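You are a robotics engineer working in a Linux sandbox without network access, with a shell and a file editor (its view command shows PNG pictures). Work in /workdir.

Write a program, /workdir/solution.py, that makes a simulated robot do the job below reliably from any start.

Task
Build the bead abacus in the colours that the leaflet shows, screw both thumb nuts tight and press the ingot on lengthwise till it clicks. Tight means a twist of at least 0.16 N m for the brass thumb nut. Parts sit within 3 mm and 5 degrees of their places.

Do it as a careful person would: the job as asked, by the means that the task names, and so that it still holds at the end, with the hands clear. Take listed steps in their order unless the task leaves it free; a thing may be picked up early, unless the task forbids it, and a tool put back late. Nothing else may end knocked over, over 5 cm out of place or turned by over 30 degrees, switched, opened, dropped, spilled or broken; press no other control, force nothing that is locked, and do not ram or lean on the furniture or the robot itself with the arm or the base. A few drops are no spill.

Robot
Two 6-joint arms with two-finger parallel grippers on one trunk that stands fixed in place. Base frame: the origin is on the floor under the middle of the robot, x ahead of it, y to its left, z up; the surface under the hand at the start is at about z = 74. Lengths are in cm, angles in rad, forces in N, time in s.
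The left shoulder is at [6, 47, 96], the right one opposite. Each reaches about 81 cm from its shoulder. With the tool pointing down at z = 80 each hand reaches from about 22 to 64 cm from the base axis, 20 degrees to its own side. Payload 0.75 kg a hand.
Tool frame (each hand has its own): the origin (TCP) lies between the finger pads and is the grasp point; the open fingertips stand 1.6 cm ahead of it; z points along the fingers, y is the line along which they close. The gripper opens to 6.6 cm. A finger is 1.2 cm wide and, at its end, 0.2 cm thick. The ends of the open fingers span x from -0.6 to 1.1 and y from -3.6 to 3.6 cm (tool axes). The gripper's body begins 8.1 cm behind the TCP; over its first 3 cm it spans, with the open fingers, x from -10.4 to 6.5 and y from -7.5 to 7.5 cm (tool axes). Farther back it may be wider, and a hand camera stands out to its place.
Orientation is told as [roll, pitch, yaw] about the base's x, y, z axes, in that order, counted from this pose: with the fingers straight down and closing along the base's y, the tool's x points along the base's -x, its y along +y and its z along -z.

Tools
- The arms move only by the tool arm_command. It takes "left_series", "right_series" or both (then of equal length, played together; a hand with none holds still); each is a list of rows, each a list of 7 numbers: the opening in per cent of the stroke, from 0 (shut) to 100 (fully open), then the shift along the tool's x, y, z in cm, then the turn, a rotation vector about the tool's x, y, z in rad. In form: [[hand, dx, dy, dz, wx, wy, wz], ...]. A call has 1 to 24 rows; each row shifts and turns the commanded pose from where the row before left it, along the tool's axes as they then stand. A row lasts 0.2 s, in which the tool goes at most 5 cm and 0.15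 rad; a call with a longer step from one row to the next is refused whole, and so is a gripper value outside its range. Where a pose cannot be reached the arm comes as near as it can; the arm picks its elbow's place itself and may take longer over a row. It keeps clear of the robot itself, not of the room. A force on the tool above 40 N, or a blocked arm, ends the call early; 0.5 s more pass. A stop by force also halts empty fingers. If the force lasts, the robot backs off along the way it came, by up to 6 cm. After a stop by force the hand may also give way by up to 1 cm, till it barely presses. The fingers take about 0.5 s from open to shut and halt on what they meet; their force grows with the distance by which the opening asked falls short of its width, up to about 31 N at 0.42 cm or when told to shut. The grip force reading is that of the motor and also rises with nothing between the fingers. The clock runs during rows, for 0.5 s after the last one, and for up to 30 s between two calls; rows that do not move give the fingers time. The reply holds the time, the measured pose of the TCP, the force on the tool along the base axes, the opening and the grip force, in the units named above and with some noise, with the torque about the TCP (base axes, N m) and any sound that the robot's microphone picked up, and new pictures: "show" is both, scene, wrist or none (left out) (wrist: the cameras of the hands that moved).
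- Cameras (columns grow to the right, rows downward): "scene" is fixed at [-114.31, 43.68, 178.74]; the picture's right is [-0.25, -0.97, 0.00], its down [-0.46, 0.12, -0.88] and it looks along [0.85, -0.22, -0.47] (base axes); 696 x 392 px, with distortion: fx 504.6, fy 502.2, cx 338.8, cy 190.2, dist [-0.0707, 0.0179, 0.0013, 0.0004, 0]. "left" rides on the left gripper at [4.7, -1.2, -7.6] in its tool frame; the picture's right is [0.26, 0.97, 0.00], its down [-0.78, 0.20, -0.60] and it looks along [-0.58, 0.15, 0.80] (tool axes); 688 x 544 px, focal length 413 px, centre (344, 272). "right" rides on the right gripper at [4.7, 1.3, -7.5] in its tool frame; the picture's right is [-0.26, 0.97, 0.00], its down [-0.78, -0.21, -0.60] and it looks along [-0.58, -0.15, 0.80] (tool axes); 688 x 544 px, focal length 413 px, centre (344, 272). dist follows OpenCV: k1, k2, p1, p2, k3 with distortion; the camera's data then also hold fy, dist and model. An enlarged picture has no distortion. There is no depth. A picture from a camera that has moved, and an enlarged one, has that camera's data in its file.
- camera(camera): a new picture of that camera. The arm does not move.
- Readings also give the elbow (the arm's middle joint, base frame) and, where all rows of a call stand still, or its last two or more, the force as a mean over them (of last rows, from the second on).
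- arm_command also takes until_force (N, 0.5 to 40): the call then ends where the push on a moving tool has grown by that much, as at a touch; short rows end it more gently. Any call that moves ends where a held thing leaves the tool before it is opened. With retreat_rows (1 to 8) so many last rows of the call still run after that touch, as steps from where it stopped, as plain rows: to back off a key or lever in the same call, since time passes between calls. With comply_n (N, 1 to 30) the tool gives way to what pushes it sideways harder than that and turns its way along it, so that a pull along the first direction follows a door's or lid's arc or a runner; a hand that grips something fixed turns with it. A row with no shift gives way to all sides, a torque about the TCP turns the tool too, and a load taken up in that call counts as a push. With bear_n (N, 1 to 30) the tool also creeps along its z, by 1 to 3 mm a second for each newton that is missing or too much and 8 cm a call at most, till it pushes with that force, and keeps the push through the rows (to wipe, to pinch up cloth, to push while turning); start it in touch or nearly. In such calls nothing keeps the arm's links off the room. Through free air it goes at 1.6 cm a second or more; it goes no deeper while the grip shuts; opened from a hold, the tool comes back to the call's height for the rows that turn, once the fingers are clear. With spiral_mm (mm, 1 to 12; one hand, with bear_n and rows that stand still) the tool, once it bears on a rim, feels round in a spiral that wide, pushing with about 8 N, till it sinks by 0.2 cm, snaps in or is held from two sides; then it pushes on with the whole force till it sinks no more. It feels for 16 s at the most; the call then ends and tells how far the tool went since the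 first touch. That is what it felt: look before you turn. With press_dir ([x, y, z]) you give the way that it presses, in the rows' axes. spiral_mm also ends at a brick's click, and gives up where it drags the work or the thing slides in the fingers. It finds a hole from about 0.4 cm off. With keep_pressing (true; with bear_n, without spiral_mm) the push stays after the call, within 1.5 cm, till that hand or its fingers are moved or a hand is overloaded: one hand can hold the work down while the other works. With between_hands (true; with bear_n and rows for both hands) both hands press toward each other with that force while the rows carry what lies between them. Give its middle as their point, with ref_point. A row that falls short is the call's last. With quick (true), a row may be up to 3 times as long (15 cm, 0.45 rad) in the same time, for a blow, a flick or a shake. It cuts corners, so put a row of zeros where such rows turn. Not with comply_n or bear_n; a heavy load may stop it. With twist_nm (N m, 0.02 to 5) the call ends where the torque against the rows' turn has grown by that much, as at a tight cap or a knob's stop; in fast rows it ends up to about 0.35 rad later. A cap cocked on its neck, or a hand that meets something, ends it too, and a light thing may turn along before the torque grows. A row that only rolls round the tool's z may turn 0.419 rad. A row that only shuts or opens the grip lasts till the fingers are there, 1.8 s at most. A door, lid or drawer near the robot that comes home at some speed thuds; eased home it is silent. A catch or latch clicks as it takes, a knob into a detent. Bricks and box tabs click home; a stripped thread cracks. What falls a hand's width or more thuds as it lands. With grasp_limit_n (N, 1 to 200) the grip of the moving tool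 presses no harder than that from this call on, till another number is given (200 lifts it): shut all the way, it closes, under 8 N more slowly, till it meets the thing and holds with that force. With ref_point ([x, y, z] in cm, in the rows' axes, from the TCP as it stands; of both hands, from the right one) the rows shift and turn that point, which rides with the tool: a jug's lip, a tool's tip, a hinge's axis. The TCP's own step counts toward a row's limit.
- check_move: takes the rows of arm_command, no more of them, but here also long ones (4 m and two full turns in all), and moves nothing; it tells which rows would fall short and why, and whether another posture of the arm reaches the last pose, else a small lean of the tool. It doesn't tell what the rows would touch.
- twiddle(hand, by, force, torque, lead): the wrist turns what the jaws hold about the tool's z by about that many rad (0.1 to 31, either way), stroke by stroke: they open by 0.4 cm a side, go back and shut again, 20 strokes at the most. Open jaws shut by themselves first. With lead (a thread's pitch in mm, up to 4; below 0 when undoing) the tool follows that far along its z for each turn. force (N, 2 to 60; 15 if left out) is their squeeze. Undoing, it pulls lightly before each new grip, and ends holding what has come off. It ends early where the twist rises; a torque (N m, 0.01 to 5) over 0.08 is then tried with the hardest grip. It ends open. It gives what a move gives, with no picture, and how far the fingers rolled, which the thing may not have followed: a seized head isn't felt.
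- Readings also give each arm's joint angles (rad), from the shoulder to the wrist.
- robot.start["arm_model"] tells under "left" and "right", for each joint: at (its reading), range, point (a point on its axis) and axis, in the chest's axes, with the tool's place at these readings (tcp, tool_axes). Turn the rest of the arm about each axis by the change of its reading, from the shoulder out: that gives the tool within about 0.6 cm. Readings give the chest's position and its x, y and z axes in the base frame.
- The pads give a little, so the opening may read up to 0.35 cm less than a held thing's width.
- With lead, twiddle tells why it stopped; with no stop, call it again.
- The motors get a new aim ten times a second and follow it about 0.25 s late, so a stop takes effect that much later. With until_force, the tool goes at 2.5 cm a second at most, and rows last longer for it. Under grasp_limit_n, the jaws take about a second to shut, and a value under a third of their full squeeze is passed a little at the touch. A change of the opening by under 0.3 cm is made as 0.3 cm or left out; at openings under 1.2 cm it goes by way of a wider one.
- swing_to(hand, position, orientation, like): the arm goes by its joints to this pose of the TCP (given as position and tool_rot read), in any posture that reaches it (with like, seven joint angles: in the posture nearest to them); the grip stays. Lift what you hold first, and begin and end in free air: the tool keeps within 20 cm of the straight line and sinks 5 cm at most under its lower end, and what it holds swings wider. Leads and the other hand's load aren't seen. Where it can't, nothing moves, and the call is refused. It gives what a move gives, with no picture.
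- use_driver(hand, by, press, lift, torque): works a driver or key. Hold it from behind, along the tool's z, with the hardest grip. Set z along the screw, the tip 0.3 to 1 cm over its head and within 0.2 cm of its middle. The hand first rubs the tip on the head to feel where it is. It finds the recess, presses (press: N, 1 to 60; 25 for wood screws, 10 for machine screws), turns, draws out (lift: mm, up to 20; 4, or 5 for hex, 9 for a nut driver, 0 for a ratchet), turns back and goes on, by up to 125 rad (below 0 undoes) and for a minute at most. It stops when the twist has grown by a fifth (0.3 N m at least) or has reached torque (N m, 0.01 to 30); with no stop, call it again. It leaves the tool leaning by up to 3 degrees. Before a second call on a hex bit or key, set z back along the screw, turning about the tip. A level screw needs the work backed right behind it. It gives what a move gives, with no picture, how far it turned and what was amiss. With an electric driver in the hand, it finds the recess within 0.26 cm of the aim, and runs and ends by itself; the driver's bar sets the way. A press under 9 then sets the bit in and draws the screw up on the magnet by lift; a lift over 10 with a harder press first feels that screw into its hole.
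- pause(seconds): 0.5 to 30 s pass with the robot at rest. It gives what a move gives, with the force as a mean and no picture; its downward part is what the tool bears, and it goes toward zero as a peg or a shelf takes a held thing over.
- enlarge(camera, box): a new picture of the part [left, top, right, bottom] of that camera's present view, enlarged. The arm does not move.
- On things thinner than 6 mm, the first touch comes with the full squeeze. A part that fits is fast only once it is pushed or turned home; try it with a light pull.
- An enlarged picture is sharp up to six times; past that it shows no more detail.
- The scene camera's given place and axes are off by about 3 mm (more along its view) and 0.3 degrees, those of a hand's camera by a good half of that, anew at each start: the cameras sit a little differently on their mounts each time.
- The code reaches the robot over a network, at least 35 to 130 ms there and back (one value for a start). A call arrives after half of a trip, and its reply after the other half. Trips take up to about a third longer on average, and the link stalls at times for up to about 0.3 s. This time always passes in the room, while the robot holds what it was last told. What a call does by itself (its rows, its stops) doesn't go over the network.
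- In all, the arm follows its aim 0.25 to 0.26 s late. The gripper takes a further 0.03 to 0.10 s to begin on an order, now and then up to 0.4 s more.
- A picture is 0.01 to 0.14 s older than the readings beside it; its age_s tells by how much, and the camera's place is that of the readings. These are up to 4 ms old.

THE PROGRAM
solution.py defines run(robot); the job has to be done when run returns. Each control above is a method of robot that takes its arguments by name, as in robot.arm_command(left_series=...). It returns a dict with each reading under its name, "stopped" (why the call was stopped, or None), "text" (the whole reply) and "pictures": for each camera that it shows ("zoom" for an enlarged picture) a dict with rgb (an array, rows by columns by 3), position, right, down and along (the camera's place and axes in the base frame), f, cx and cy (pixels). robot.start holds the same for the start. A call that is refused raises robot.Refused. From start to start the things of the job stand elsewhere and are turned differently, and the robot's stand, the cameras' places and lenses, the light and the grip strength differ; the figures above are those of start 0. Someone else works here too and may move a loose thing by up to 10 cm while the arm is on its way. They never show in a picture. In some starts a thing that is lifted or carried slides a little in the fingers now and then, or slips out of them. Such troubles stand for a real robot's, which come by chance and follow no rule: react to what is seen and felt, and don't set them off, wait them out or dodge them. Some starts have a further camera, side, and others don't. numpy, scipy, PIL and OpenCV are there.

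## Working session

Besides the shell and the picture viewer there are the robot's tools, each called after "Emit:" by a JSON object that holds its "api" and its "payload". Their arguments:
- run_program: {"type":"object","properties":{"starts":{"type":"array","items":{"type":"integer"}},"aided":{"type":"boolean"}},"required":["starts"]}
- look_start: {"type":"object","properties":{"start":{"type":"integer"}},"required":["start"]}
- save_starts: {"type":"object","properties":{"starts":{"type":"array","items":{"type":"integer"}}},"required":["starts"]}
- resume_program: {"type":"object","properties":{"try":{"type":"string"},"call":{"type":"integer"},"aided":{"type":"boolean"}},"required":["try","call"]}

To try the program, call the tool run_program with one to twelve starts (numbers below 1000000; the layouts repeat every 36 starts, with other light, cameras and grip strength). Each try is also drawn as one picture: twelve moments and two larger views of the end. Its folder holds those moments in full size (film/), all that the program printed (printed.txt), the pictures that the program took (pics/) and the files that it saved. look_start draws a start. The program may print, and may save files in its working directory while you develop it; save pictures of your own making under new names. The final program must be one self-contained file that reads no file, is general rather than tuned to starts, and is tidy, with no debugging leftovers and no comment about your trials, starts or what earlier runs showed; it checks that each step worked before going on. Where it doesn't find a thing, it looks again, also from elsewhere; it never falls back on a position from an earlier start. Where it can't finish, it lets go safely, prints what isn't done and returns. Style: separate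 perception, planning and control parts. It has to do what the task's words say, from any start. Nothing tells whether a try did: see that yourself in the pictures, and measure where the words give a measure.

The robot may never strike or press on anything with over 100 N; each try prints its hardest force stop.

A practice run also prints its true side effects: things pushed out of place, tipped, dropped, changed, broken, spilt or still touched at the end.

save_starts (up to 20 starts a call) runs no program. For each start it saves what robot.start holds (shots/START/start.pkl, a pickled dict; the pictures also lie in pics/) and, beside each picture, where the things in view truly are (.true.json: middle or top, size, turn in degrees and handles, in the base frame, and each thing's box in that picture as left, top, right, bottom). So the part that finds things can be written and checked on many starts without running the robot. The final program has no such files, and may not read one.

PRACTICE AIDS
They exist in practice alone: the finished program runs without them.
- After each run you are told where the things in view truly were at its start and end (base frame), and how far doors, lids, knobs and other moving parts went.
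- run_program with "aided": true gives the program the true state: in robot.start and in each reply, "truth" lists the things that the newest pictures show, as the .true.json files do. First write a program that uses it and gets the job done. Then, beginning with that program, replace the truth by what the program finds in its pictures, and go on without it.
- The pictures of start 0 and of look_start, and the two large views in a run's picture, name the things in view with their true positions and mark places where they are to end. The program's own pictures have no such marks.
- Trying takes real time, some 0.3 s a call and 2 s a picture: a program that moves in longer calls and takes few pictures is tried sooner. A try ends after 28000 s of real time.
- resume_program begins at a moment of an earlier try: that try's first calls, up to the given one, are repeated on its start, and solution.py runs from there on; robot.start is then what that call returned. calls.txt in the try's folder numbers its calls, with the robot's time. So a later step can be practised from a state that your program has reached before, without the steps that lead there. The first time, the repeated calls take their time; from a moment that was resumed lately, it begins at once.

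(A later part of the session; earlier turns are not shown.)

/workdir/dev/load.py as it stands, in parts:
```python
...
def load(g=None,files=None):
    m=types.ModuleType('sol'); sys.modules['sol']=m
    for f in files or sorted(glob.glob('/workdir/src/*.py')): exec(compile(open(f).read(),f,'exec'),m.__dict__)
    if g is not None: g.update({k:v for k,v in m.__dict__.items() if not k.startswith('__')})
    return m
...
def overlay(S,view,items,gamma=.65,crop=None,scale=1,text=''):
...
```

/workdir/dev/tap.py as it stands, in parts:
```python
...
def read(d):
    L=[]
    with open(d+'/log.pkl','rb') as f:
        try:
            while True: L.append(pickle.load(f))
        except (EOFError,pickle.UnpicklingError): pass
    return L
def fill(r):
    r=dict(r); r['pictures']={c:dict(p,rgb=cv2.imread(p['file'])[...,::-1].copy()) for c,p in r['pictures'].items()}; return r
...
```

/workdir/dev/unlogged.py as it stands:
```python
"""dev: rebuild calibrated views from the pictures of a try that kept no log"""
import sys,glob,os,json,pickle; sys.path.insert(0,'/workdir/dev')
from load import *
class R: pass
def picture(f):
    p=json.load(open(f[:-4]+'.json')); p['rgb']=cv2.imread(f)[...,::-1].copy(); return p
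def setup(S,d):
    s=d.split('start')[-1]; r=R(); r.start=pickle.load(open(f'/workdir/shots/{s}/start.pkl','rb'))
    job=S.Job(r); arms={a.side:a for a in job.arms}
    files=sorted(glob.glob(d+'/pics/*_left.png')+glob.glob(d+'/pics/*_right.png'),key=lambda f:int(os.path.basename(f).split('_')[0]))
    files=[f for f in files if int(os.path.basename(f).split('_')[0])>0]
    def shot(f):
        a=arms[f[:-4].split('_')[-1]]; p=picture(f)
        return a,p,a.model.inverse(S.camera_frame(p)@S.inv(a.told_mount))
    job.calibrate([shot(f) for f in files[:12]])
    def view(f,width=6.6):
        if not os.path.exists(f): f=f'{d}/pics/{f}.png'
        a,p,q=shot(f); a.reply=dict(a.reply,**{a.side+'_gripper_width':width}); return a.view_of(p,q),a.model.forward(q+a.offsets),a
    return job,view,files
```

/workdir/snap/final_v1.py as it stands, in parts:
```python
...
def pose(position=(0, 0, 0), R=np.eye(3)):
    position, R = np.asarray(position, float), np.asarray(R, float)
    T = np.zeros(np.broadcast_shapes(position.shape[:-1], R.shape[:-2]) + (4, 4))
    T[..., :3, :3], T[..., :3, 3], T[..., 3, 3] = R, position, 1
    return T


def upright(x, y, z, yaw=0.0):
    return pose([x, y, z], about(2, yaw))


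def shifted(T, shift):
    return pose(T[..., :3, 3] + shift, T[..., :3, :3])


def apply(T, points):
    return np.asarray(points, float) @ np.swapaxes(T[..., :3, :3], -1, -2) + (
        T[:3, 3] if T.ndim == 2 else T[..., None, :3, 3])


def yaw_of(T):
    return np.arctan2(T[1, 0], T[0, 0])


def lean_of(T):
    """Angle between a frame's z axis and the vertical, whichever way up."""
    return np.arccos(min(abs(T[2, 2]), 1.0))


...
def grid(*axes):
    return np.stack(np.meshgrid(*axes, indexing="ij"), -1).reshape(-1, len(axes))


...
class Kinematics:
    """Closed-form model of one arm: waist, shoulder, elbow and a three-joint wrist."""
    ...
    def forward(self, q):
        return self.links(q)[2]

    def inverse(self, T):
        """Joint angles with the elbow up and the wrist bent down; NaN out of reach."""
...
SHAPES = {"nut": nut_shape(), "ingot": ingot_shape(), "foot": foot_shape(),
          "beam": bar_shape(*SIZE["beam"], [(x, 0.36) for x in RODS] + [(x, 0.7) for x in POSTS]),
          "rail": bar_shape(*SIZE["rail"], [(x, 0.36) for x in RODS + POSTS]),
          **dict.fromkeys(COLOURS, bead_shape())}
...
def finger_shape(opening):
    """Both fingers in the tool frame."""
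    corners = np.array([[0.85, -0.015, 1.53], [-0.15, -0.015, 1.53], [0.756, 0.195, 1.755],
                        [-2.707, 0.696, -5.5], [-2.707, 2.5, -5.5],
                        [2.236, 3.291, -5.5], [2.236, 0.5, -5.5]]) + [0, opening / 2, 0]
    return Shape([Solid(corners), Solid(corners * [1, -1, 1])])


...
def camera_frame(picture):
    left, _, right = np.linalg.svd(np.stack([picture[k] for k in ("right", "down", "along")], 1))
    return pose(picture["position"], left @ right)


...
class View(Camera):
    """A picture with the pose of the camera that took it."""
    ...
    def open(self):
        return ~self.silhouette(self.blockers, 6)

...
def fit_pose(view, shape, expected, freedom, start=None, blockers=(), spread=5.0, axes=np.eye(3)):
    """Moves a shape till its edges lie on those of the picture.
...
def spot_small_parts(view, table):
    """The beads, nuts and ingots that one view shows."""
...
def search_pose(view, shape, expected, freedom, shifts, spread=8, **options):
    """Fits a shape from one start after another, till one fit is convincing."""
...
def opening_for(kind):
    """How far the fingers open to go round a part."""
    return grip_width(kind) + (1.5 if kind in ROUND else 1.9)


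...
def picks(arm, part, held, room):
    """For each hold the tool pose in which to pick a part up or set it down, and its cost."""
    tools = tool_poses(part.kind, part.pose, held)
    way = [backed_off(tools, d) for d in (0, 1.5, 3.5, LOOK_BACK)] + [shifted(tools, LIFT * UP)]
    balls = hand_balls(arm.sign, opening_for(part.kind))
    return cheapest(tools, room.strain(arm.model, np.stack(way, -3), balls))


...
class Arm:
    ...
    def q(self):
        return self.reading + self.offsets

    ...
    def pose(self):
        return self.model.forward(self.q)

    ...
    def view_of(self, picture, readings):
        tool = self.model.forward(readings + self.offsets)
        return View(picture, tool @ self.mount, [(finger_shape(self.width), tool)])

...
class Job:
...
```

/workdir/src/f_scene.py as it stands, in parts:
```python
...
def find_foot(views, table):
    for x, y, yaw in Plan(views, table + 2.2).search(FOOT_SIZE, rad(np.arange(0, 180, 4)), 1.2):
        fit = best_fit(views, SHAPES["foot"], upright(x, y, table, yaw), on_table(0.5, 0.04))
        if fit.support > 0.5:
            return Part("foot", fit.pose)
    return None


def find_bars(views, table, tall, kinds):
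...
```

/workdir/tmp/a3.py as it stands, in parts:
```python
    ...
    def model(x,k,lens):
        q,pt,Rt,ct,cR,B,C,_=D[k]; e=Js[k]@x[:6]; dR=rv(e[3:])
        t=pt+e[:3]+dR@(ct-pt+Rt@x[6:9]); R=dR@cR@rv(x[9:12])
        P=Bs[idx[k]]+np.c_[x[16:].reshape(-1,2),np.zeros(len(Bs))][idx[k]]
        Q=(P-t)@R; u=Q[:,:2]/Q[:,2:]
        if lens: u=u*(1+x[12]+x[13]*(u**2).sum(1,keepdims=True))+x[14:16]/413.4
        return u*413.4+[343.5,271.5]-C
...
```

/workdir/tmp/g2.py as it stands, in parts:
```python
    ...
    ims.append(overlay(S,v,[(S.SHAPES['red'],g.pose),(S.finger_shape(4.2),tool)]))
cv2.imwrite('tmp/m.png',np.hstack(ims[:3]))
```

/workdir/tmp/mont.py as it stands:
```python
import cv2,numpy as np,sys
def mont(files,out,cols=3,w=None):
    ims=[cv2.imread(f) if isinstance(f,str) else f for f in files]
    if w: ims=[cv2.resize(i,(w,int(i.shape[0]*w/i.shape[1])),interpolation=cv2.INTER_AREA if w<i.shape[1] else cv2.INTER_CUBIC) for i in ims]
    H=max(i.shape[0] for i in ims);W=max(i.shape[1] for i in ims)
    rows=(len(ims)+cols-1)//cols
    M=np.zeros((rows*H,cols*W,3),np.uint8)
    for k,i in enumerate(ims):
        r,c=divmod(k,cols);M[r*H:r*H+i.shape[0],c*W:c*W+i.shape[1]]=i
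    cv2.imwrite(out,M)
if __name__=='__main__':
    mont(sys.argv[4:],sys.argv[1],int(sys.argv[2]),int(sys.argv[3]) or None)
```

```bash
cd /workdir; cat > tmp/g5.py <<'EOF'
import os; os.environ['OMP_NUM_THREADS']=os.environ['OPENBLAS_NUM_THREADS']='1'
import sys,re,glob; sys.path.insert(0,'/workdir/dev')
from load import *; from tap import *
S=load(files=['snap/final_v1.py'])
D=pickle.load(open('tmp/picks.pkl','rb'))
def one(d):
    st=read(d['run'])[0][2]
    for r in d['picks']:
        m=S.Kinematics(st,r['side']); A=d['arms'][r['side']]; tool=m.forward(r['q']+A['offsets']); k=r['kind']
        v=S.View(dict(r['pic'],rgb=cv2.imread(r['file'])[...,::-1].copy()),tool@A['mount'],[(S.finger_shape(S.opening_for(k)),tool)])
        yaw=S.yaw_of(tool)
        T=S.upright(*r['xy'],74,yaw); turn={"ingot":0.2,"beam":0.05,"rail":0.05}.get(k,0.)
        if k in S.BARS and r['truth']: T=S.upright(*r['xy'],74,np.radians(r['truth']['turn'] if 'turn' in r['truth'] else np.degrees(yaw)))
        ray=S.apply(T,[0,0,.8])-v.eye; ray/=-ray[2]
        fits=[S.fit_pose(v,S.SHAPES[k],S.shifted(T,ray*dz),np.array([.5,.5,.5,0,0,turn]),spread=3) for dz in(-.6,-.3,0,.3,.6)]
        f=max(fits,key=lambda f:f.support)
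        r['z']=f.pose[2,3]-74; r['sup']=f.support; r['zs']=[round(x.pose[2,3]-74,2) for x in fits]; r['sups']=[round(x.support,2) for x in fits]; r['reach']=np.linalg.norm(r['xy']-m.shoulder[:2])
        r['pred']=(f.pose[:3,3]-T[:3,3])@tool[:3,:3]
    return d
if __name__=='__main__':
    from multiprocessing import Pool
    with Pool(2) as p: D=p.map(one,D)
    pickle.dump(D,open('tmp/picks2.pkl','wb'))
    for d in D:
        for side in('left','right'):
            R=[r for r in d['picks'] if r['side']==side]; B=[r for r in R if r['kind'] in S.COLOURS]
            z=np.array([r['z'] for r in B]); x=np.array([r['reach'] for r in B]); c=np.polyfit(x-45,z,1)
            print(d['run'][5:],side,len(B),'z %.2f+-%.2f'%(z.mean(),z.std()),'slope/10 %.2f res %.2f'%(c[0]*10,np.std(z-np.polyval(c,x-45))),'heldz %.2f'%np.mean([r['d'][2] for r in B]),'sup min %.2f'%min(r['sup'] for r in B),' '.join('%s %.2f(%.2f)'%(r['kind'],r['z'],r['sup']) for r in R if r['kind'] not in S.COLOURS))
    for k in S.COLOURS:
        e=[r['z']-np.mean([q['z'] for q in d['picks'] if q['side']==r['side'] and q['kind'] in S.COLOURS]) for d in D for r in d['picks'] if r['kind']==k]; print(k,'%.2f %.2f'%(np.mean(e),np.std(e)))
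    for k in (S.COLOURS,('nut',),('ingot',),('beam',),('rail',)):
        R=[r for d in D for r in d['picks'] if r['kind'] in k]; a=np.array([r['pred'][2] for r in R]); b=np.array([r['d'][2] for r in R]); print(k,np.polyfit(a,b,1),'res %.2f'%np.std(b-np.polyval(np.polyfit(a,b,1),a)),'sd',a.std().round(2),b.std().round(2),'mean',a.mean().round(2),b.mean().round(2))
EOF
time python3 tmp/g5.py
```

```text
018_start1 left 12 z -0.07+-0.18 slope/10 0.09 res 0.16 heldz -0.05 sup min 0.87 nut -0.40(0.81) beam -0.08(1.00) nut -0.15(0.64) nut -0.51(0.58)
018_start1 right 6 z -0.03+-0.12 slope/10 0.04 res 0.11 heldz -0.07 sup min 0.91 rail -0.06(1.00) nut -0.15(0.80)
018_start10 left 11 z -0.08+-0.17 slope/10 -0.07 res 0.15 heldz 0.02 sup min 0.89 beam -0.12(1.00) beam -0.14(1.00) beam -0.13(1.00) nut -0.70(0.67) ingot 0.11(0.97)
018_start10 right 8 z -0.22+-0.23 slope/10 0.08 res 0.22 heldz 0.04 sup min 0.86 nut -0.16(0.93) rail -0.02(1.00) nut -0.14(0.74) nut -0.50(0.90)
018_start3 left 11 z 0.10+-0.13 slope/10 -0.01 res 0.13 heldz -0.13 sup min 0.80 beam -0.06(1.00) nut -0.09(0.69) nut 0.06(0.71)
018_start3 right 5 z -0.18+-0.07 slope/10 -0.03 res 0.06 heldz 0.07 sup min 0.91 rail -0.07(1.00) rail -0.15(1.00) nut -0.76(0.78) ingot 0.03(0.80)
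018_start5 left 10 z -0.19+-0.14 slope/10 -0.03 res 0.14 heldz 0.06 sup min 0.91 ingot -0.06(1.00) beam -0.24(1.00) beam -0.19(1.00)
018_start5 right 7 z -0.16+-0.09 slope/10 -0.04 res 0.08 heldz 0.07 sup min 0.89 nut -0.37(0.87) nut -0.27(0.85) rail -0.14(1.00) nut -0.32(0.72) nut -0.29(0.80) nut -0.14(0.80) nut -0.18(0.87) nut -0.19(0.87)
018_start7 left 10 z 0.14+-0.12 slope/10 0.03 res 0.12 heldz -0.16 sup min 0.94 beam 0.07(1.00) beam 0.06(1.00) nut -0.54(0.68)
018_start7 right 6 z -0.05+-0.08 slope/10 -0.03 res 0.07 heldz 0.02 sup min 0.94 nut -0.41(0.78) ingot -0.15(0.92) rail 0.05(1.00) nut -0.09(0.71) ingot -0.04(1.00)
018_start8 left 11 z -0.03+-0.15 slope/10 0.06 res 0.12 heldz -0.05 sup min 0.93 nut -0.64(0.67) beam -0.05(1.00) nut -0.46(0.74) nut 0.09(0.80) nut -0.59(0.77) nut -0.10(0.69)
018_start8 right 5 z -0.06+-0.12 slope/10 -0.01 res 0.12 heldz -0.04 sup min 0.91 rail -0.07(1.00)
024_start123 left 11 z 0.05+-0.14 slope/10 -0.02 res 0.13 heldz -0.07 sup min 0.92 beam -0.08(1.00) nut -0.43(0.77) ingot 0.12(1.00) ingot 0.11(1.00)
024_start123 right 6 z -0.14+-0.13 slope/10 0.06 res 0.13 heldz 0.06 sup min 0.89 nut 0.05(0.79) rail -0.26(1.00) rail -0.21(1.00) nut -0.20(0.81)
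024_start125 left 11 z -0.19+-0.14 slope/10 -0.01 res 0.14 heldz 0.04 sup min 0.87 beam -0.18(1.00) beam -0.20(1.00) nut -0.77(0.82) ingot -0.07(1.00)
024_start125 right 6 z -0.01+-0.16 slope/10 -0.02 res 0.16 heldz -0.05 sup min 0.97 rail -0.00(1.00) nut 0.04(0.70) nut -0.17(0.91)
024_start127 left 13 z -0.09+-0.15 slope/10 0.02 res 0.14 heldz -0.03 sup min 0.90 beam -0.02(1.00) nut 0.07(0.84)
024_start127 right 7 z -0.01+-0.15 slope/10 0.01 res 0.15 heldz -0.04 sup min 0.88 nut 0.04(1.00) nut -0.22(0.81) rail -0.04(1.00) nut -0.08(0.82) ingot 0.07(0.92)
024_start128 left 10 z -0.32+-0.17 slope/10 -0.02 res 0.17 heldz 0.26 sup min 0.91 beam -0.32(1.00) nut -0.75(0.65)
024_start128 right 7 z -0.01+-0.15 slope/10 0.01 res 0.15 heldz -0.05 sup min 0.92 ingot 0.04(0.99) rail -0.06(1.00) nut -0.50(0.69) ingot 0.00(1.00)
024_start129 left 10 z 0.10+-0.13 slope/10 -0.01 res 0.13 heldz -0.15 sup min 0.90 nut -0.19(0.85) ingot 0.16(0.99) beam 0.10(1.00)
024_start129 right 8 z -0.09+-0.15 slope/10 0.01 res 0.15 heldz -0.03 sup min 0.86 rail 0.00(1.00) nut 0.05(0.79)
024_start130 left 9 z -0.10+-0.12 slope/10 0.04 res 0.11 heldz 0.01 sup min 0.94 ingot -0.03(0.88) beam -0.13(1.00) rail -0.19(1.00) nut -0.15(0.66) ingot 0.09(0.95)
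024_start130 right 9 z -0.10+-0.17 slope/10 0.04 res 0.17 heldz 0.01 sup min 0.92 nut 0.09(0.82)
025_start128 left 10 z -0.33+-0.14 slope/10 -0.03 res 0.14 heldz 0.21 sup min 0.93 nut -0.25(0.96) beam -0.36(1.00) nut -0.53(0.73)
025_start128 right 7 z -0.10+-0.19 slope/10 -0.01 res 0.19 heldz -0.02 sup min 0.91 ingot -0.11(1.00) rail -0.10(1.00) nut -0.39(0.69) ingot -0.05(1.00)
025_start129 left 8 z 0.08+-0.09 slope/10 -0.06 res 0.07 heldz -0.12 sup min 0.87 nut -0.05(0.87) ingot 0.15(1.00) beam 0.08(1.00) nut 0.02(0.73) ingot 0.15(0.99)
025_start129 right 11 z -0.09+-0.15 slope/10 -0.01 res 0.15 heldz -0.00 sup min 0.85 rail 0.01(1.00) nut 0.06(0.82)
025_start132 left 11 z 0.03+-0.16 slope/10 -0.00 res 0.16 heldz -0.10 sup min 0.90 beam 0.05(1.00) nut -0.13(0.66)
025_start132 right 6 z 0.07+-0.07 slope/10 0.01 res 0.07 heldz -0.10 sup min 0.95 nut 0.10(0.68) rail -0.13(1.00) nut -0.15(0.78) ingot 0.19(0.81) ingot 0.15(0.99)
025_start133 left 10 z -0.09+-0.16 slope/10 0.05 res 0.15 heldz -0.08 sup min 0.90 beam -0.08(1.00) nut -0.89(0.73)
025_start133 right 10 z 0.12+-0.09 slope/10 0.02 res 0.09 heldz -0.10 sup min 0.91 nut -0.04(0.86) rail 0.02(1.00) nut 0.02(0.84) nut -0.51(0.76) ingot 0.09(1.00)
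025_start134 left 12 z -0.23+-0.19 slope/10 -0.00 res 0.19 heldz 0.04 sup min 0.88 beam -0.19(1.00) beam -0.18(1.00) nut -0.17(0.65) ingot -0.03(1.00)
025_start134 right 7 z -0.03+-0.12 slope/10 0.04 res 0.11 heldz -0.02 sup min 0.91 nut -0.15(0.87) rail -0.12(1.00) nut -0.25(0.83)
025_start135 left 5 z -0.19+-0.09 slope/10 0.00 res 0.09 heldz 0.01 sup min 0.88 ingot 0.05(1.00) beam -0.10(1.00) beam -0.13(1.00) nut -0.55(0.75) ingot 0.08(1.00)
025_start135 right 13 z -0.21+-0.12 slope/10 -0.03 res 0.12 heldz 0.17 sup min 0.91 nut -0.56(0.87) rail -0.17(1.00) nut -0.82(0.78)
red -0.16 0.09
green 0.10 0.08
white 0.12 0.07
yellow 0.00 0.08
('red', 'green', 'white', 'yellow') [ 0.36 -0.04] res 0.08 sd 0.21 0.11 mean 0.09 -0.01
('nut',) [0.2  0.04] res 0.15 sd 0.26 0.16 mean 0.27 0.09
('ingot',) [0.24 0.05] res 0.06 sd 0.1 0.06 mean -0.05 0.04
('beam',) [ 0.45 -0.  ] res 0.04 sd 0.12 0.06 mean 0.11 0.05
('rail',) [ 0.19 -0.02] res 0.02 sd 0.08 0.03 mean 0.09 -0.0
real	0m11.936s
user	0m22.432s
sys	0m0.221s
```

```bash
cd /workdir; sed -n 1,75p src/f_scene.py | sed -n 64,75p; cat > tmp/g6.py <<'EOF'
import os; os.environ['OMP_NUM_THREADS']=os.environ['OPENBLAS_NUM_THREADS']='1'
import sys,re,glob; sys.path.insert(0,'/workdir/dev')
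from load import *; from tap import *
import unlogged
S=load(files=['snap/final_v1.py'])
D=pickle.load(open('tmp/picks2.pkl','rb'))
CB=dict(red=-.16,green=.1,white=.12,yellow=0)
class R: pass
def one(d):
    if isinstance(d,str):
        job,view,files=unlogged.setup(S,d); V=[view(f)[::2] for f in files[:12]]; name=d; zs={}
    else:
        L=read(d['run']); r=R(); r.start=fill(L[0][2]); job=S.Job(r); arms={a.side:a for a in job.arms}; V=[]; name=d['run']
        for a in job.arms: a.offsets=d['arms'][a.side]['offsets']; a.mount=d['arms'][a.side]['mount']
        for n in d['cams']:
            e=L[n]; a=arms[e[1]['camera']]; p=fill(e[2])['pictures'][a.side]; V.append((a.view_of(p,a.model.inverse(S.camera_frame(p)@S.inv(a.told_mount))),a))
        zs={s:np.mean([r['z']-CB[r['kind']] for r in d['picks'] if r['side']==s and r['kind'] in CB]) for s in arms}
    views=[v for v,a in V]; foot=S.find_foot(views,74.); tall=[(S.SHAPES['foot'],foot.pose)]
    bars=S.find_bars(views,74.,tall,set(S.BARS)); out=[]
    for a in job.arms:
        res={}
        for p in [foot]+bars:
            for v,b in V:
                if b is a:
                    f=S.fit_pose(v,S.SHAPES[p.kind],p.pose,np.array([1,1,1,0.003,0.003,.04]),spread=5,blockers=[] if p is foot else tall)
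                    if f.support>.65 and f.count>(150 if p is foot else 110): res.setdefault(p.kind,[]).append(round(f.pose[2,3]-74,2))
        out.append((name,a.side,zs.get(a.side,np.nan),(S.inv(a.told_mount)@a.mount)[2,3],(a.mount[:3,3]-a.told_mount[:3,3]),res))
    return out
if __name__=='__main__':
    from multiprocessing import Pool
    with Pool(2) as p: O=sum(p.map(one,D+['runs/027_start7004','runs/026_start3019','runs/026_start5002','runs/027_start8013']),[])
    pickle.dump(O,open('tmp/g6.pkl','wb'))
    for n,s,z,mz,mt,res in O: print(n[5:],s,'close %.2f'%z,'mount',mt,'survey %.2f'%np.median(sum(res.values(),[])),{k:[float(x) for x in v] for k,v in res.items()})
    X=np.array([[z,mt[2],np.median(sum(res.values(),[]))] for n,s,z,mz,mt,res in O]); X=X[np.isfinite(X).all(1)]; print(np.corrcoef(X.T),X.mean(0),X.std(0),np.polyfit(X[:,2],X[:,0],1),np.polyfit(X[:,1],X[:,0],1))
EOF
time python3 tmp/g6.py | cut -c1-200
```

```text
                votes[row, abs(rod), COLOURS.index(max(lead, key=lead.get))] += 1
    clear = (votes.max(-1) > votes.sum(-1) / 2).all(-1)
    return [(COLOURS[outer], COLOURS[middle], COLOURS[outer]) if read else None
            for (middle, outer), read in zip(votes.argmax(-1), clear)]


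# ---------------------------------------------------------------- perception: the whole table


def best_fit(views, shape, expected, freedom):
    fits = [fit_pose(view, shape, expected, freedom) for view in views]
    return max(fits, key=lambda fit: fit.support**3 * fit.count)
018_start1 left close -0.07 mount [-0.07 -0.17  0.08] survey -0.03 {'beam': [-0.17, -0.04, 0.03, -0.02]}
018_start1 right close -0.03 mount [ 0.06 -0.13 -0.11] survey -0.15 {'foot': [-0.15, -0.48, -0.37, -0.55], 'rail': [-0.13, 0.01, -0.11]}
018_start10 left close -0.10 mount [-0.02  0.03  0.04] survey -0.25 {'foot': [-0.6, -0.73, -0.64, -0.71], 'beam': [-0.14, -0.21, -0.25, -0.18, -0.2]}
018_start10 right close -0.19 mount [-0.52 -0.03  0.24] survey -0.55 {'foot': [-0.67, -0.65, -0.84], 'rail': [-0.06, -0.17, -0.55, -0.05]}
018_start3 left close 0.08 mount [-0.1  -0.06  0.16] survey -0.12 {'foot': [-0.14, -0.4, -0.39], 'beam': [-0.08, -0.01, -0.12, -0.03]}
018_start3 right close -0.16 mount [ 0.17 -0.04 -0.09] survey -0.10 {'foot': [-0.84], 'rail': [-0.15, -0.17, -0.05, -0.1, 0.01, -0.07]}
018_start5 left close -0.17 mount [-0.09  0.05 -0.1 ] survey -0.32 {'foot': [-0.97], 'beam': [-0.04, -0.3, -0.34]}
018_start5 right close -0.14 mount [ 0.04 -0.1   0.02] survey -0.25 {'foot': [-0.81, -0.14, -0.61], 'rail': [-0.19, -0.25, -0.4, -0.17]}
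018_start7 left close 0.16 mount [-0.01 -0.12  0.2 ] survey 0.12 {'beam': [0.14, 0.08, 0.17, 0.09]}
018_start7 right close -0.06 mount [-0.06 -0.2   0.05] survey -0.21 {'foot': [-0.14, -0.49, -1.34, -0.42, -0.88], 'rail': [-0.21, 0.01, 0.16, 0.12]}
018_start8 left close -0.05 mount [0.08 0.08 0.06] survey -0.18 {'foot': [-0.3, -0.78, -0.99], 'beam': [-0.08, -0.15, -0.18, -0.2, -0.12, -0.13]}
018_start8 right close -0.02 mount [ 0.17  0.1  -0.21] survey -0.29 {'foot': [-0.53, -0.75], 'rail': [-0.37, -0.19, -0.1, -0.14, -0.37, -0.21]}
024_start123 left close 0.03 mount [0.01 0.03 0.16] survey -0.46 {'foot': [-0.11, -0.59, -0.61, -0.68, -0.62, -0.73], 'beam': [-0.14, -0.33, -0.07, -0.15]}
024_start123 right close -0.15 mount [ 0.03 -0.09 -0.36] survey -0.49 {'rail': [-0.41, -0.37, -0.58, -0.65]}
024_start125 left close -0.17 mount [ 0.08 -0.04 -0.01] survey -0.21 {'foot': [-0.54, -0.96], 'beam': [-0.2, -0.15, -0.21, -0.33, -0.12]}
024_start125 right close -0.03 mount [ 0.06  0.03 -0.22] survey -0.20 {'foot': [-0.42, -0.69], 'rail': [-0.21, -0.14, -0.13, -0.19]}
024_start127 left close -0.09 mount [-0.18  0.09  0.31] survey -0.18 {'beam': [-0.18, -0.29, -0.03, -0.27, -0.03]}
024_start127 right close -0.03 mount [ 0.17  0.14 -0.27] survey -0.23 {'foot': [-0.23, -0.55, -0.65, -0.62], 'rail': [-0.16, -0.02, -0.03]}
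024_start128 left close -0.33 mount [-0.01 -0.11 -0.18] survey -0.43 {'beam': [-0.46, -0.39, -0.22, -0.53]}
024_start128 right close -0.03 mount [-0.06 -0.09 -0.38] survey -0.57 {'foot': [-0.35, -1.6, -0.75, -1.16, -1.11], 'rail': [-0.35, -0.24, -0.57, -0.21]}
024_start129 left close 0.09 mount [-0.08 -0.02  0.16] survey -0.14 {'foot': [-0.4, -0.68], 'beam': [-0.14, 0.08, -0.1]}
024_start129 right close -0.08 mount [-0.19 -0.18  0.28] survey -0.19 {'foot': [-0.47, -0.64, -0.62, -0.75], 'rail': [-0.19, -0.09, -0.07, -0.1, -0.13]}
024_start130 left close -0.09 mount [-0.01  0.13  0.33] survey -0.23 {'foot': [-0.52, -0.7, -0.57], 'beam': [-0.05, -0.3, -0.21, -0.08, -0.13], 'rail': [-0.24, -0.22, -0.12, -0.23, -0.23, -0.28]}
024_start130 right close -0.10 mount [ 0.06  0.15 -0.22] survey -0.70 {'foot': [-0.7, -0.62, -0.7, -0.9]}
025_start128 left close -0.34 mount [-0.01 -0.12 -0.19] survey -0.42 {'beam': [-0.45, -0.39, -0.21, -0.49]}
025_start128 right close -0.12 mount [-0.06 -0.09 -0.38] survey -0.54 {'foot': [-0.33, -1.93, -0.81, -1.11, -1.1], 'rail': [-0.35, -0.28, -0.54, -0.26]}
025_start129 left close 0.07 mount [-0.08 -0.02  0.16] survey -0.16 {'foot': [-0.4, -0.72], 'beam': [-0.16, 0.05, -0.13]}
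025_start129 right close -0.08 mount [-0.19 -0.18  0.28] survey -0.30 {'foot': [-0.46, -0.62, -0.57, -0.74], 'rail': [-0.08, -0.07, -0.09, -0.14]}
025_start132 left close 0.04 mount [-0.27  0.16  0.43] survey -0.22 {'foot': [-0.33, -0.76, -0.6, -0.76], 'beam': [-0.0, 0.11, -0.1, 0.06]}
025_start132 right close 0.07 mount [ 0.13  0.1  -0.12] survey -0.28 {'foot': [-0.63], 'rail': [-0.28, -0.12, -0.05, -0.35]}
025_start133 left close -0.05 mount [ 0.27 -0.01 -0.12] survey -0.23 {'foot': [-0.56], 'beam': [-0.29, 0.02, -0.17]}
025_start133 right close 0.08 mount [-0.21  0.05  0.1 ] survey -0.06 {'foot': [-0.3, 0.19], 'rail': [-0.12, -0.04, -0.01, -0.01, -0.08, -0.16]}
025_start134 left close -0.20 mount [-0.2   0.06 -0.09] survey -0.56 {'beam': [-0.53, -0.6]}
025_start134 right close -0.07 mount [-0.2   0.2  -0.28] survey -0.28 {'foot': [-0.27, -0.14, -0.35, -0.79, -0.84], 'beam': [-0.41], 'rail': [-0.29, -0.14, -0.08, -0.18]}
025_start135 left close -0.12 mount [0.06 0.19 0.2 ] survey -0.23 {'foot': [-0.57], 'beam': [-0.2, -0.08, -0.11, -0.29, -0.25]}
025_start135 right close -0.23 mount [ 0.05  0.23 -0.12] survey -0.26 {'foot': [-0.5, -0.89, -0.51, -1.13, -0.26], 'rail': [-0.17, -0.15, -0.19, -0.17]}
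027_start7004 left close nan mount [-0.09  0.08  0.27] survey -0.47 {'beam': [-0.47, -0.47, -0.44, -0.48]}
027_start7004 right close nan mount [-0.23  0.04 -0.1 ] survey -0.44 {'foot': [-0.38, -0.69, -0.78, -1.0, -1.02], 'rail': [-0.34, -0.2, -0.44, -0.37]}
026_start3019 left close nan mount [ 0.13 -0.27 -0.09] survey 0.04 {'beam': [0.03, 0.03, 0.06, 0.1]}
026_start3019 right close nan mount [ 0.2  -0.08 -0.24] survey -0.38 {'foot': [-0.28, -0.7, -1.39, -0.74, -0.64], 'rail': [-0.38, -0.33, -0.26, -0.14]}
026_start5002 left close nan mount [-0.25 -0.06  0.03] survey 0.05 {'beam': [0.02, 0.12, 0.07, -0.07]}
026_start5002 right close nan mount [-0.02 -0.09  0.19] survey -0.32 {'foot': [-0.21, -0.66, -0.89, -0.76], 'rail': [-0.25, -0.39, -0.21, -0.12]}
027_start8013 left close nan mount [-0.05  0.   -0.11] survey -0.12 {'foot': [-0.44, -0.7], 'beam': [-0.12, 0.12, -0.11]}
027_start8013 right close nan mount [ 0.17  0.1  -0.24] survey -0.12 {'foot': [-0.49, -0.67, -0.6, -0.77], 'rail': [-0.12, -0.04, -0.04, -0.03, -0.11]}
[[1.   0.31 0.49]
 [0.31 1.   0.46]
 [0.49 0.46 1.  ]] [-0.07 -0.   -0.28] [0.11 0.22 0.17] [0.32 0.01] [ 0.16 -0.07]
real	0m32.152s
user	0m54.547s
sys	0m0.570s
```

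```bash
cd /workdir
cat > tmp/g7.py <<'EOF'
import sys; sys.path.insert(0,'/workdir/dev')
from unlogged import *
S=load(files=['snap/final_v1.py'])
d=sys.argv[1]
job,view,files=setup(S,d)
arms={a.side:a for a in job.arms}
rows=[]
for f in files:
    p=json.load(open(f[:-4]+'.json')); a=arms[f[:-4].split('_')[-1]]; q=a.model.inverse(S.camera_frame(p)@S.inv(a.told_mount)); T=a.model.forward(q+a.offsets)
    rows.append((os.path.basename(f)[:-4],T))
# print the pictures before each survey
for i in range(1,len(rows)-11):
    if all(r[1][2,3]>102 for r in rows[i:i+12]) and rows[i-1][1][2,3]<=102:
        print('survey at',rows[i][0],'after:')
        for n,T in rows[max(0,i-int(sys.argv[2])):i]: print('   ',n,T[:3,3],'tilt %.0f'%np.degrees(S.lean_of(T)))
EOF
for d in runs/026_start3019 runs/027_start9022 runs/026_start5002 runs/027_start8013; do echo $d; python3 tmp/g7.py $d 5; done
```

```text
runs/026_start3019
survey at 111_left after:
    061_left [33.54  5.28 81.9 ] tilt 10
    066_left [34.25  4.23 76.02] tilt 10
    079_right [ 35.87 -14.04  82.43] tilt 0
    084_right [ 35.95 -14.04  76.41] tilt 0
    094_right [ 47.71 -14.68  96.2 ] tilt 10
survey at 173_left after:
    147_left [46.74  3.93 76.08] tilt 10
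    150_left [28.73 -1.32 95.21] tilt 11
    154_left [31.83  0.48 93.95] tilt 11
    156_left [31.79  0.56 92.33] tilt 9
    161_left [46.17 16.03 82.26] tilt 10
survey at 720_left after:
    691_right [32.92 -8.93 92.64] tilt 0
    693_right [32.96 -8.89 92.64] tilt 1
    705_right [ 28.58  -9.65 103.22] tilt 15
    708_right [ 36.93  -9.92 103.35] tilt 15
    710_right [ 63.2  -15.01  81.69] tilt 28
runs/027_start9022
survey at 126_left after:
    079_right [ 30.88 -12.58  81.92] tilt 0
    083_right [ 31.01 -12.65  75.69] tilt 0
    095_left [32.33 12.45 82.43] tilt 0
    099_left [32.02 12.64 76.2 ] tilt 0
    110_left [40.79  3.46 96.33] tilt 10
survey at 668_left after:
    631_left [30.61  9.35 92.7 ] tilt 1
    639_left [30.67  9.41 92.57] tilt 0
    641_left [30.47  9.49 92.61] tilt 0
    655_left [ 25.67  13.78 102.12] tilt 30
    658_right [ 20.69 -17.51  81.88] tilt 1
runs/026_start5002
survey at 144_left after:
    095_left [26.98 11.27 82.08] tilt 0
    099_left [26.72 11.15 76.  ] tilt 0
    110_right [ 33.13 -12.54  81.68] tilt 10
    117_right [ 33.39 -11.38  75.97] tilt 10
    127_right [45.46 -8.57 96.25] tilt 10
survey at 249_left after:
    223_left [24.66  2.87 95.35] tilt 1
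    227_left [28.06  4.43 93.09] tilt 0
    230_left [28.05  4.4  91.17] tilt 1
    236_left [21.46 -1.6  95.13] tilt 15
    238_left [40.53 24.51 81.97] tilt 10
survey at 755_left after:
    726_right [31.46 -8.79 92.38] tilt 0
    738_right [ 25.75 -12.32 102.45] tilt 30
    741_right [ 35.41 -10.03 103.67] tilt 15
    743_right [ 31.68 -32.22  82.03] tilt 15
    748_right [ 30.   -32.96  76.15] tilt 15
runs/027_start8013
survey at 141_left after:
    095_left [25.56  7.32 82.02] tilt 0
    100_left [25.52  7.21 76.03] tilt 0
    110_left [30.12 17.2  82.16] tilt 0
    114_left [30.3  17.13 76.36] tilt 0
    125_right [40.21 -3.76 96.08] tilt 10
survey at 486_left after:
    458_left [35.98 17.95 76.15] tilt 10
    461_left [25.15  1.72 95.41] tilt 11
    464_left [29.38  4.14 93.08] tilt 11
    467_left [29.31  4.2  91.34] tilt 10
    475_right [ 32.65 -27.38  81.67] tilt 0
```

```bash
cd /workdir; cat > tmp/g8.py <<'EOF'
import sys; sys.path.insert(0,'/workdir/dev')
from unlogged import *
S=load(files=['snap/final_v1.py'])
ims=[]
for d,n,k,nxt in [('026_start3019','161_left','red',173),('026_start5002','238_left','white',249),('027_start8013','475_right','yellow',486),('026_start3019','710_right','nut',720),('027_start9022','658_right','nut',668),('026_start5002','743_right','nut',755)]:
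    job,view,files=setup(S,'runs/'+d)
    v,tool,a=view(n,S.opening_for(k)); P=S.apply(tool,[0,0,7.1]); T=S.upright(P[0],P[1],74)
    f=S.search_pose(v,S.SHAPES[k],T,np.array([.5,.5,.06,0,0,0]),S.grid([-.6,0,.6],[-.6,0,.6],[0]))
    g=S.fit_pose(v,S.SHAPES[k],f.pose,np.array([1,1,1,0,0,0.]),spread=3)
    V=[view(x)[0] for x in files if int(os.path.basename(x).split('_')[0])>=nxt][:12]
    near=[p for w in V for p in S.spot_small_parts(w,74.) if p.kind==k and np.linalg.norm(p.xy-f.pose[:2,3])<14]
    print(d,n,k,'fixed',f.pose[:3,3],'%.2f'%f.support,'free',g.pose[:3,3],'%.2f'%g.support,'afterwards',sorted({tuple(np.round(p.xy*2)/2) for p in near}).__repr__().replace('np.float64',''), 'q',a.model.inverse(tool))
    ims.append(overlay(S,v,[(S.SHAPES[k],f.pose)],text=d+' '+n))
    if n=='743_right': ims.append(overlay(S,view('748_right',2.2)[0],[],text='748'))
ims+= [np.zeros_like(ims[0])]*(8-len(ims))
cv2.imwrite('tmp/m.png',cv2.resize(np.vstack([np.hstack(ims[:4]),np.hstack(ims[4:])]),None,fx=.75,fy=.75))
EOF
python3 tmp/g8.py
```

```text
026_start3019 161_left red fixed [47.12 15.07 73.99] 0.95 free [47.14 15.06 73.94] 0.95 afterwards [((50.5), (21.5)), ((50.5), (22.0))] q [ 0.65  0.59  1.53  0.03  0.85 -0.16]
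026_start5002 238_left white fixed [41.17 23.33 74.05] 0.95 free [41.12 23.39 74.19] 0.95 afterwards [((39.5), (15.0)), ((40.0), (14.5)), ((40.0), (15.0))] q [ 0.54  0.36  1.96  0.14  0.68 -0.61]
027_start8013 475_right yellow fixed [ 32.88 -27.43  74.  ] 0.85 free [ 32.88 -27.43  74.01] 0.85 afterwards [((25.0), (-30.0)), ((31.5), (-14.5))] q [ 0.64  0.24  2.16 -0.    0.75  0.12]
026_start3019 710_right nut fixed [ 65.98 -13.84  73.98] 0.76 free [ 66.22 -13.77  73.74] 0.82 afterwards [((66.0), (-13.5))] q [ 0.5   0.94  0.96  0.03  0.75 -0.04]
027_start9022 658_right nut fixed [ 20.71 -17.29  73.99] 0.88 free [ 20.69 -17.28  73.94] 0.88 afterwards [((20.5), (-17.0)), ((21.0), (-17.5)), ((21.0), (-17.0))] q [ 1.11  0.23  2.16 -0.    0.76 -2.03]
026_start5002 743_right nut fixed [ 29.61 -33.11  74.01] 1.00 free [ 29.6  -33.1   74.08] 1.00 afterwards [((29.5), (-33.0)), ((30.0), (-33.0))] q [ 0.53  0.28  2.1  -0.01  1.02  0.01]
```

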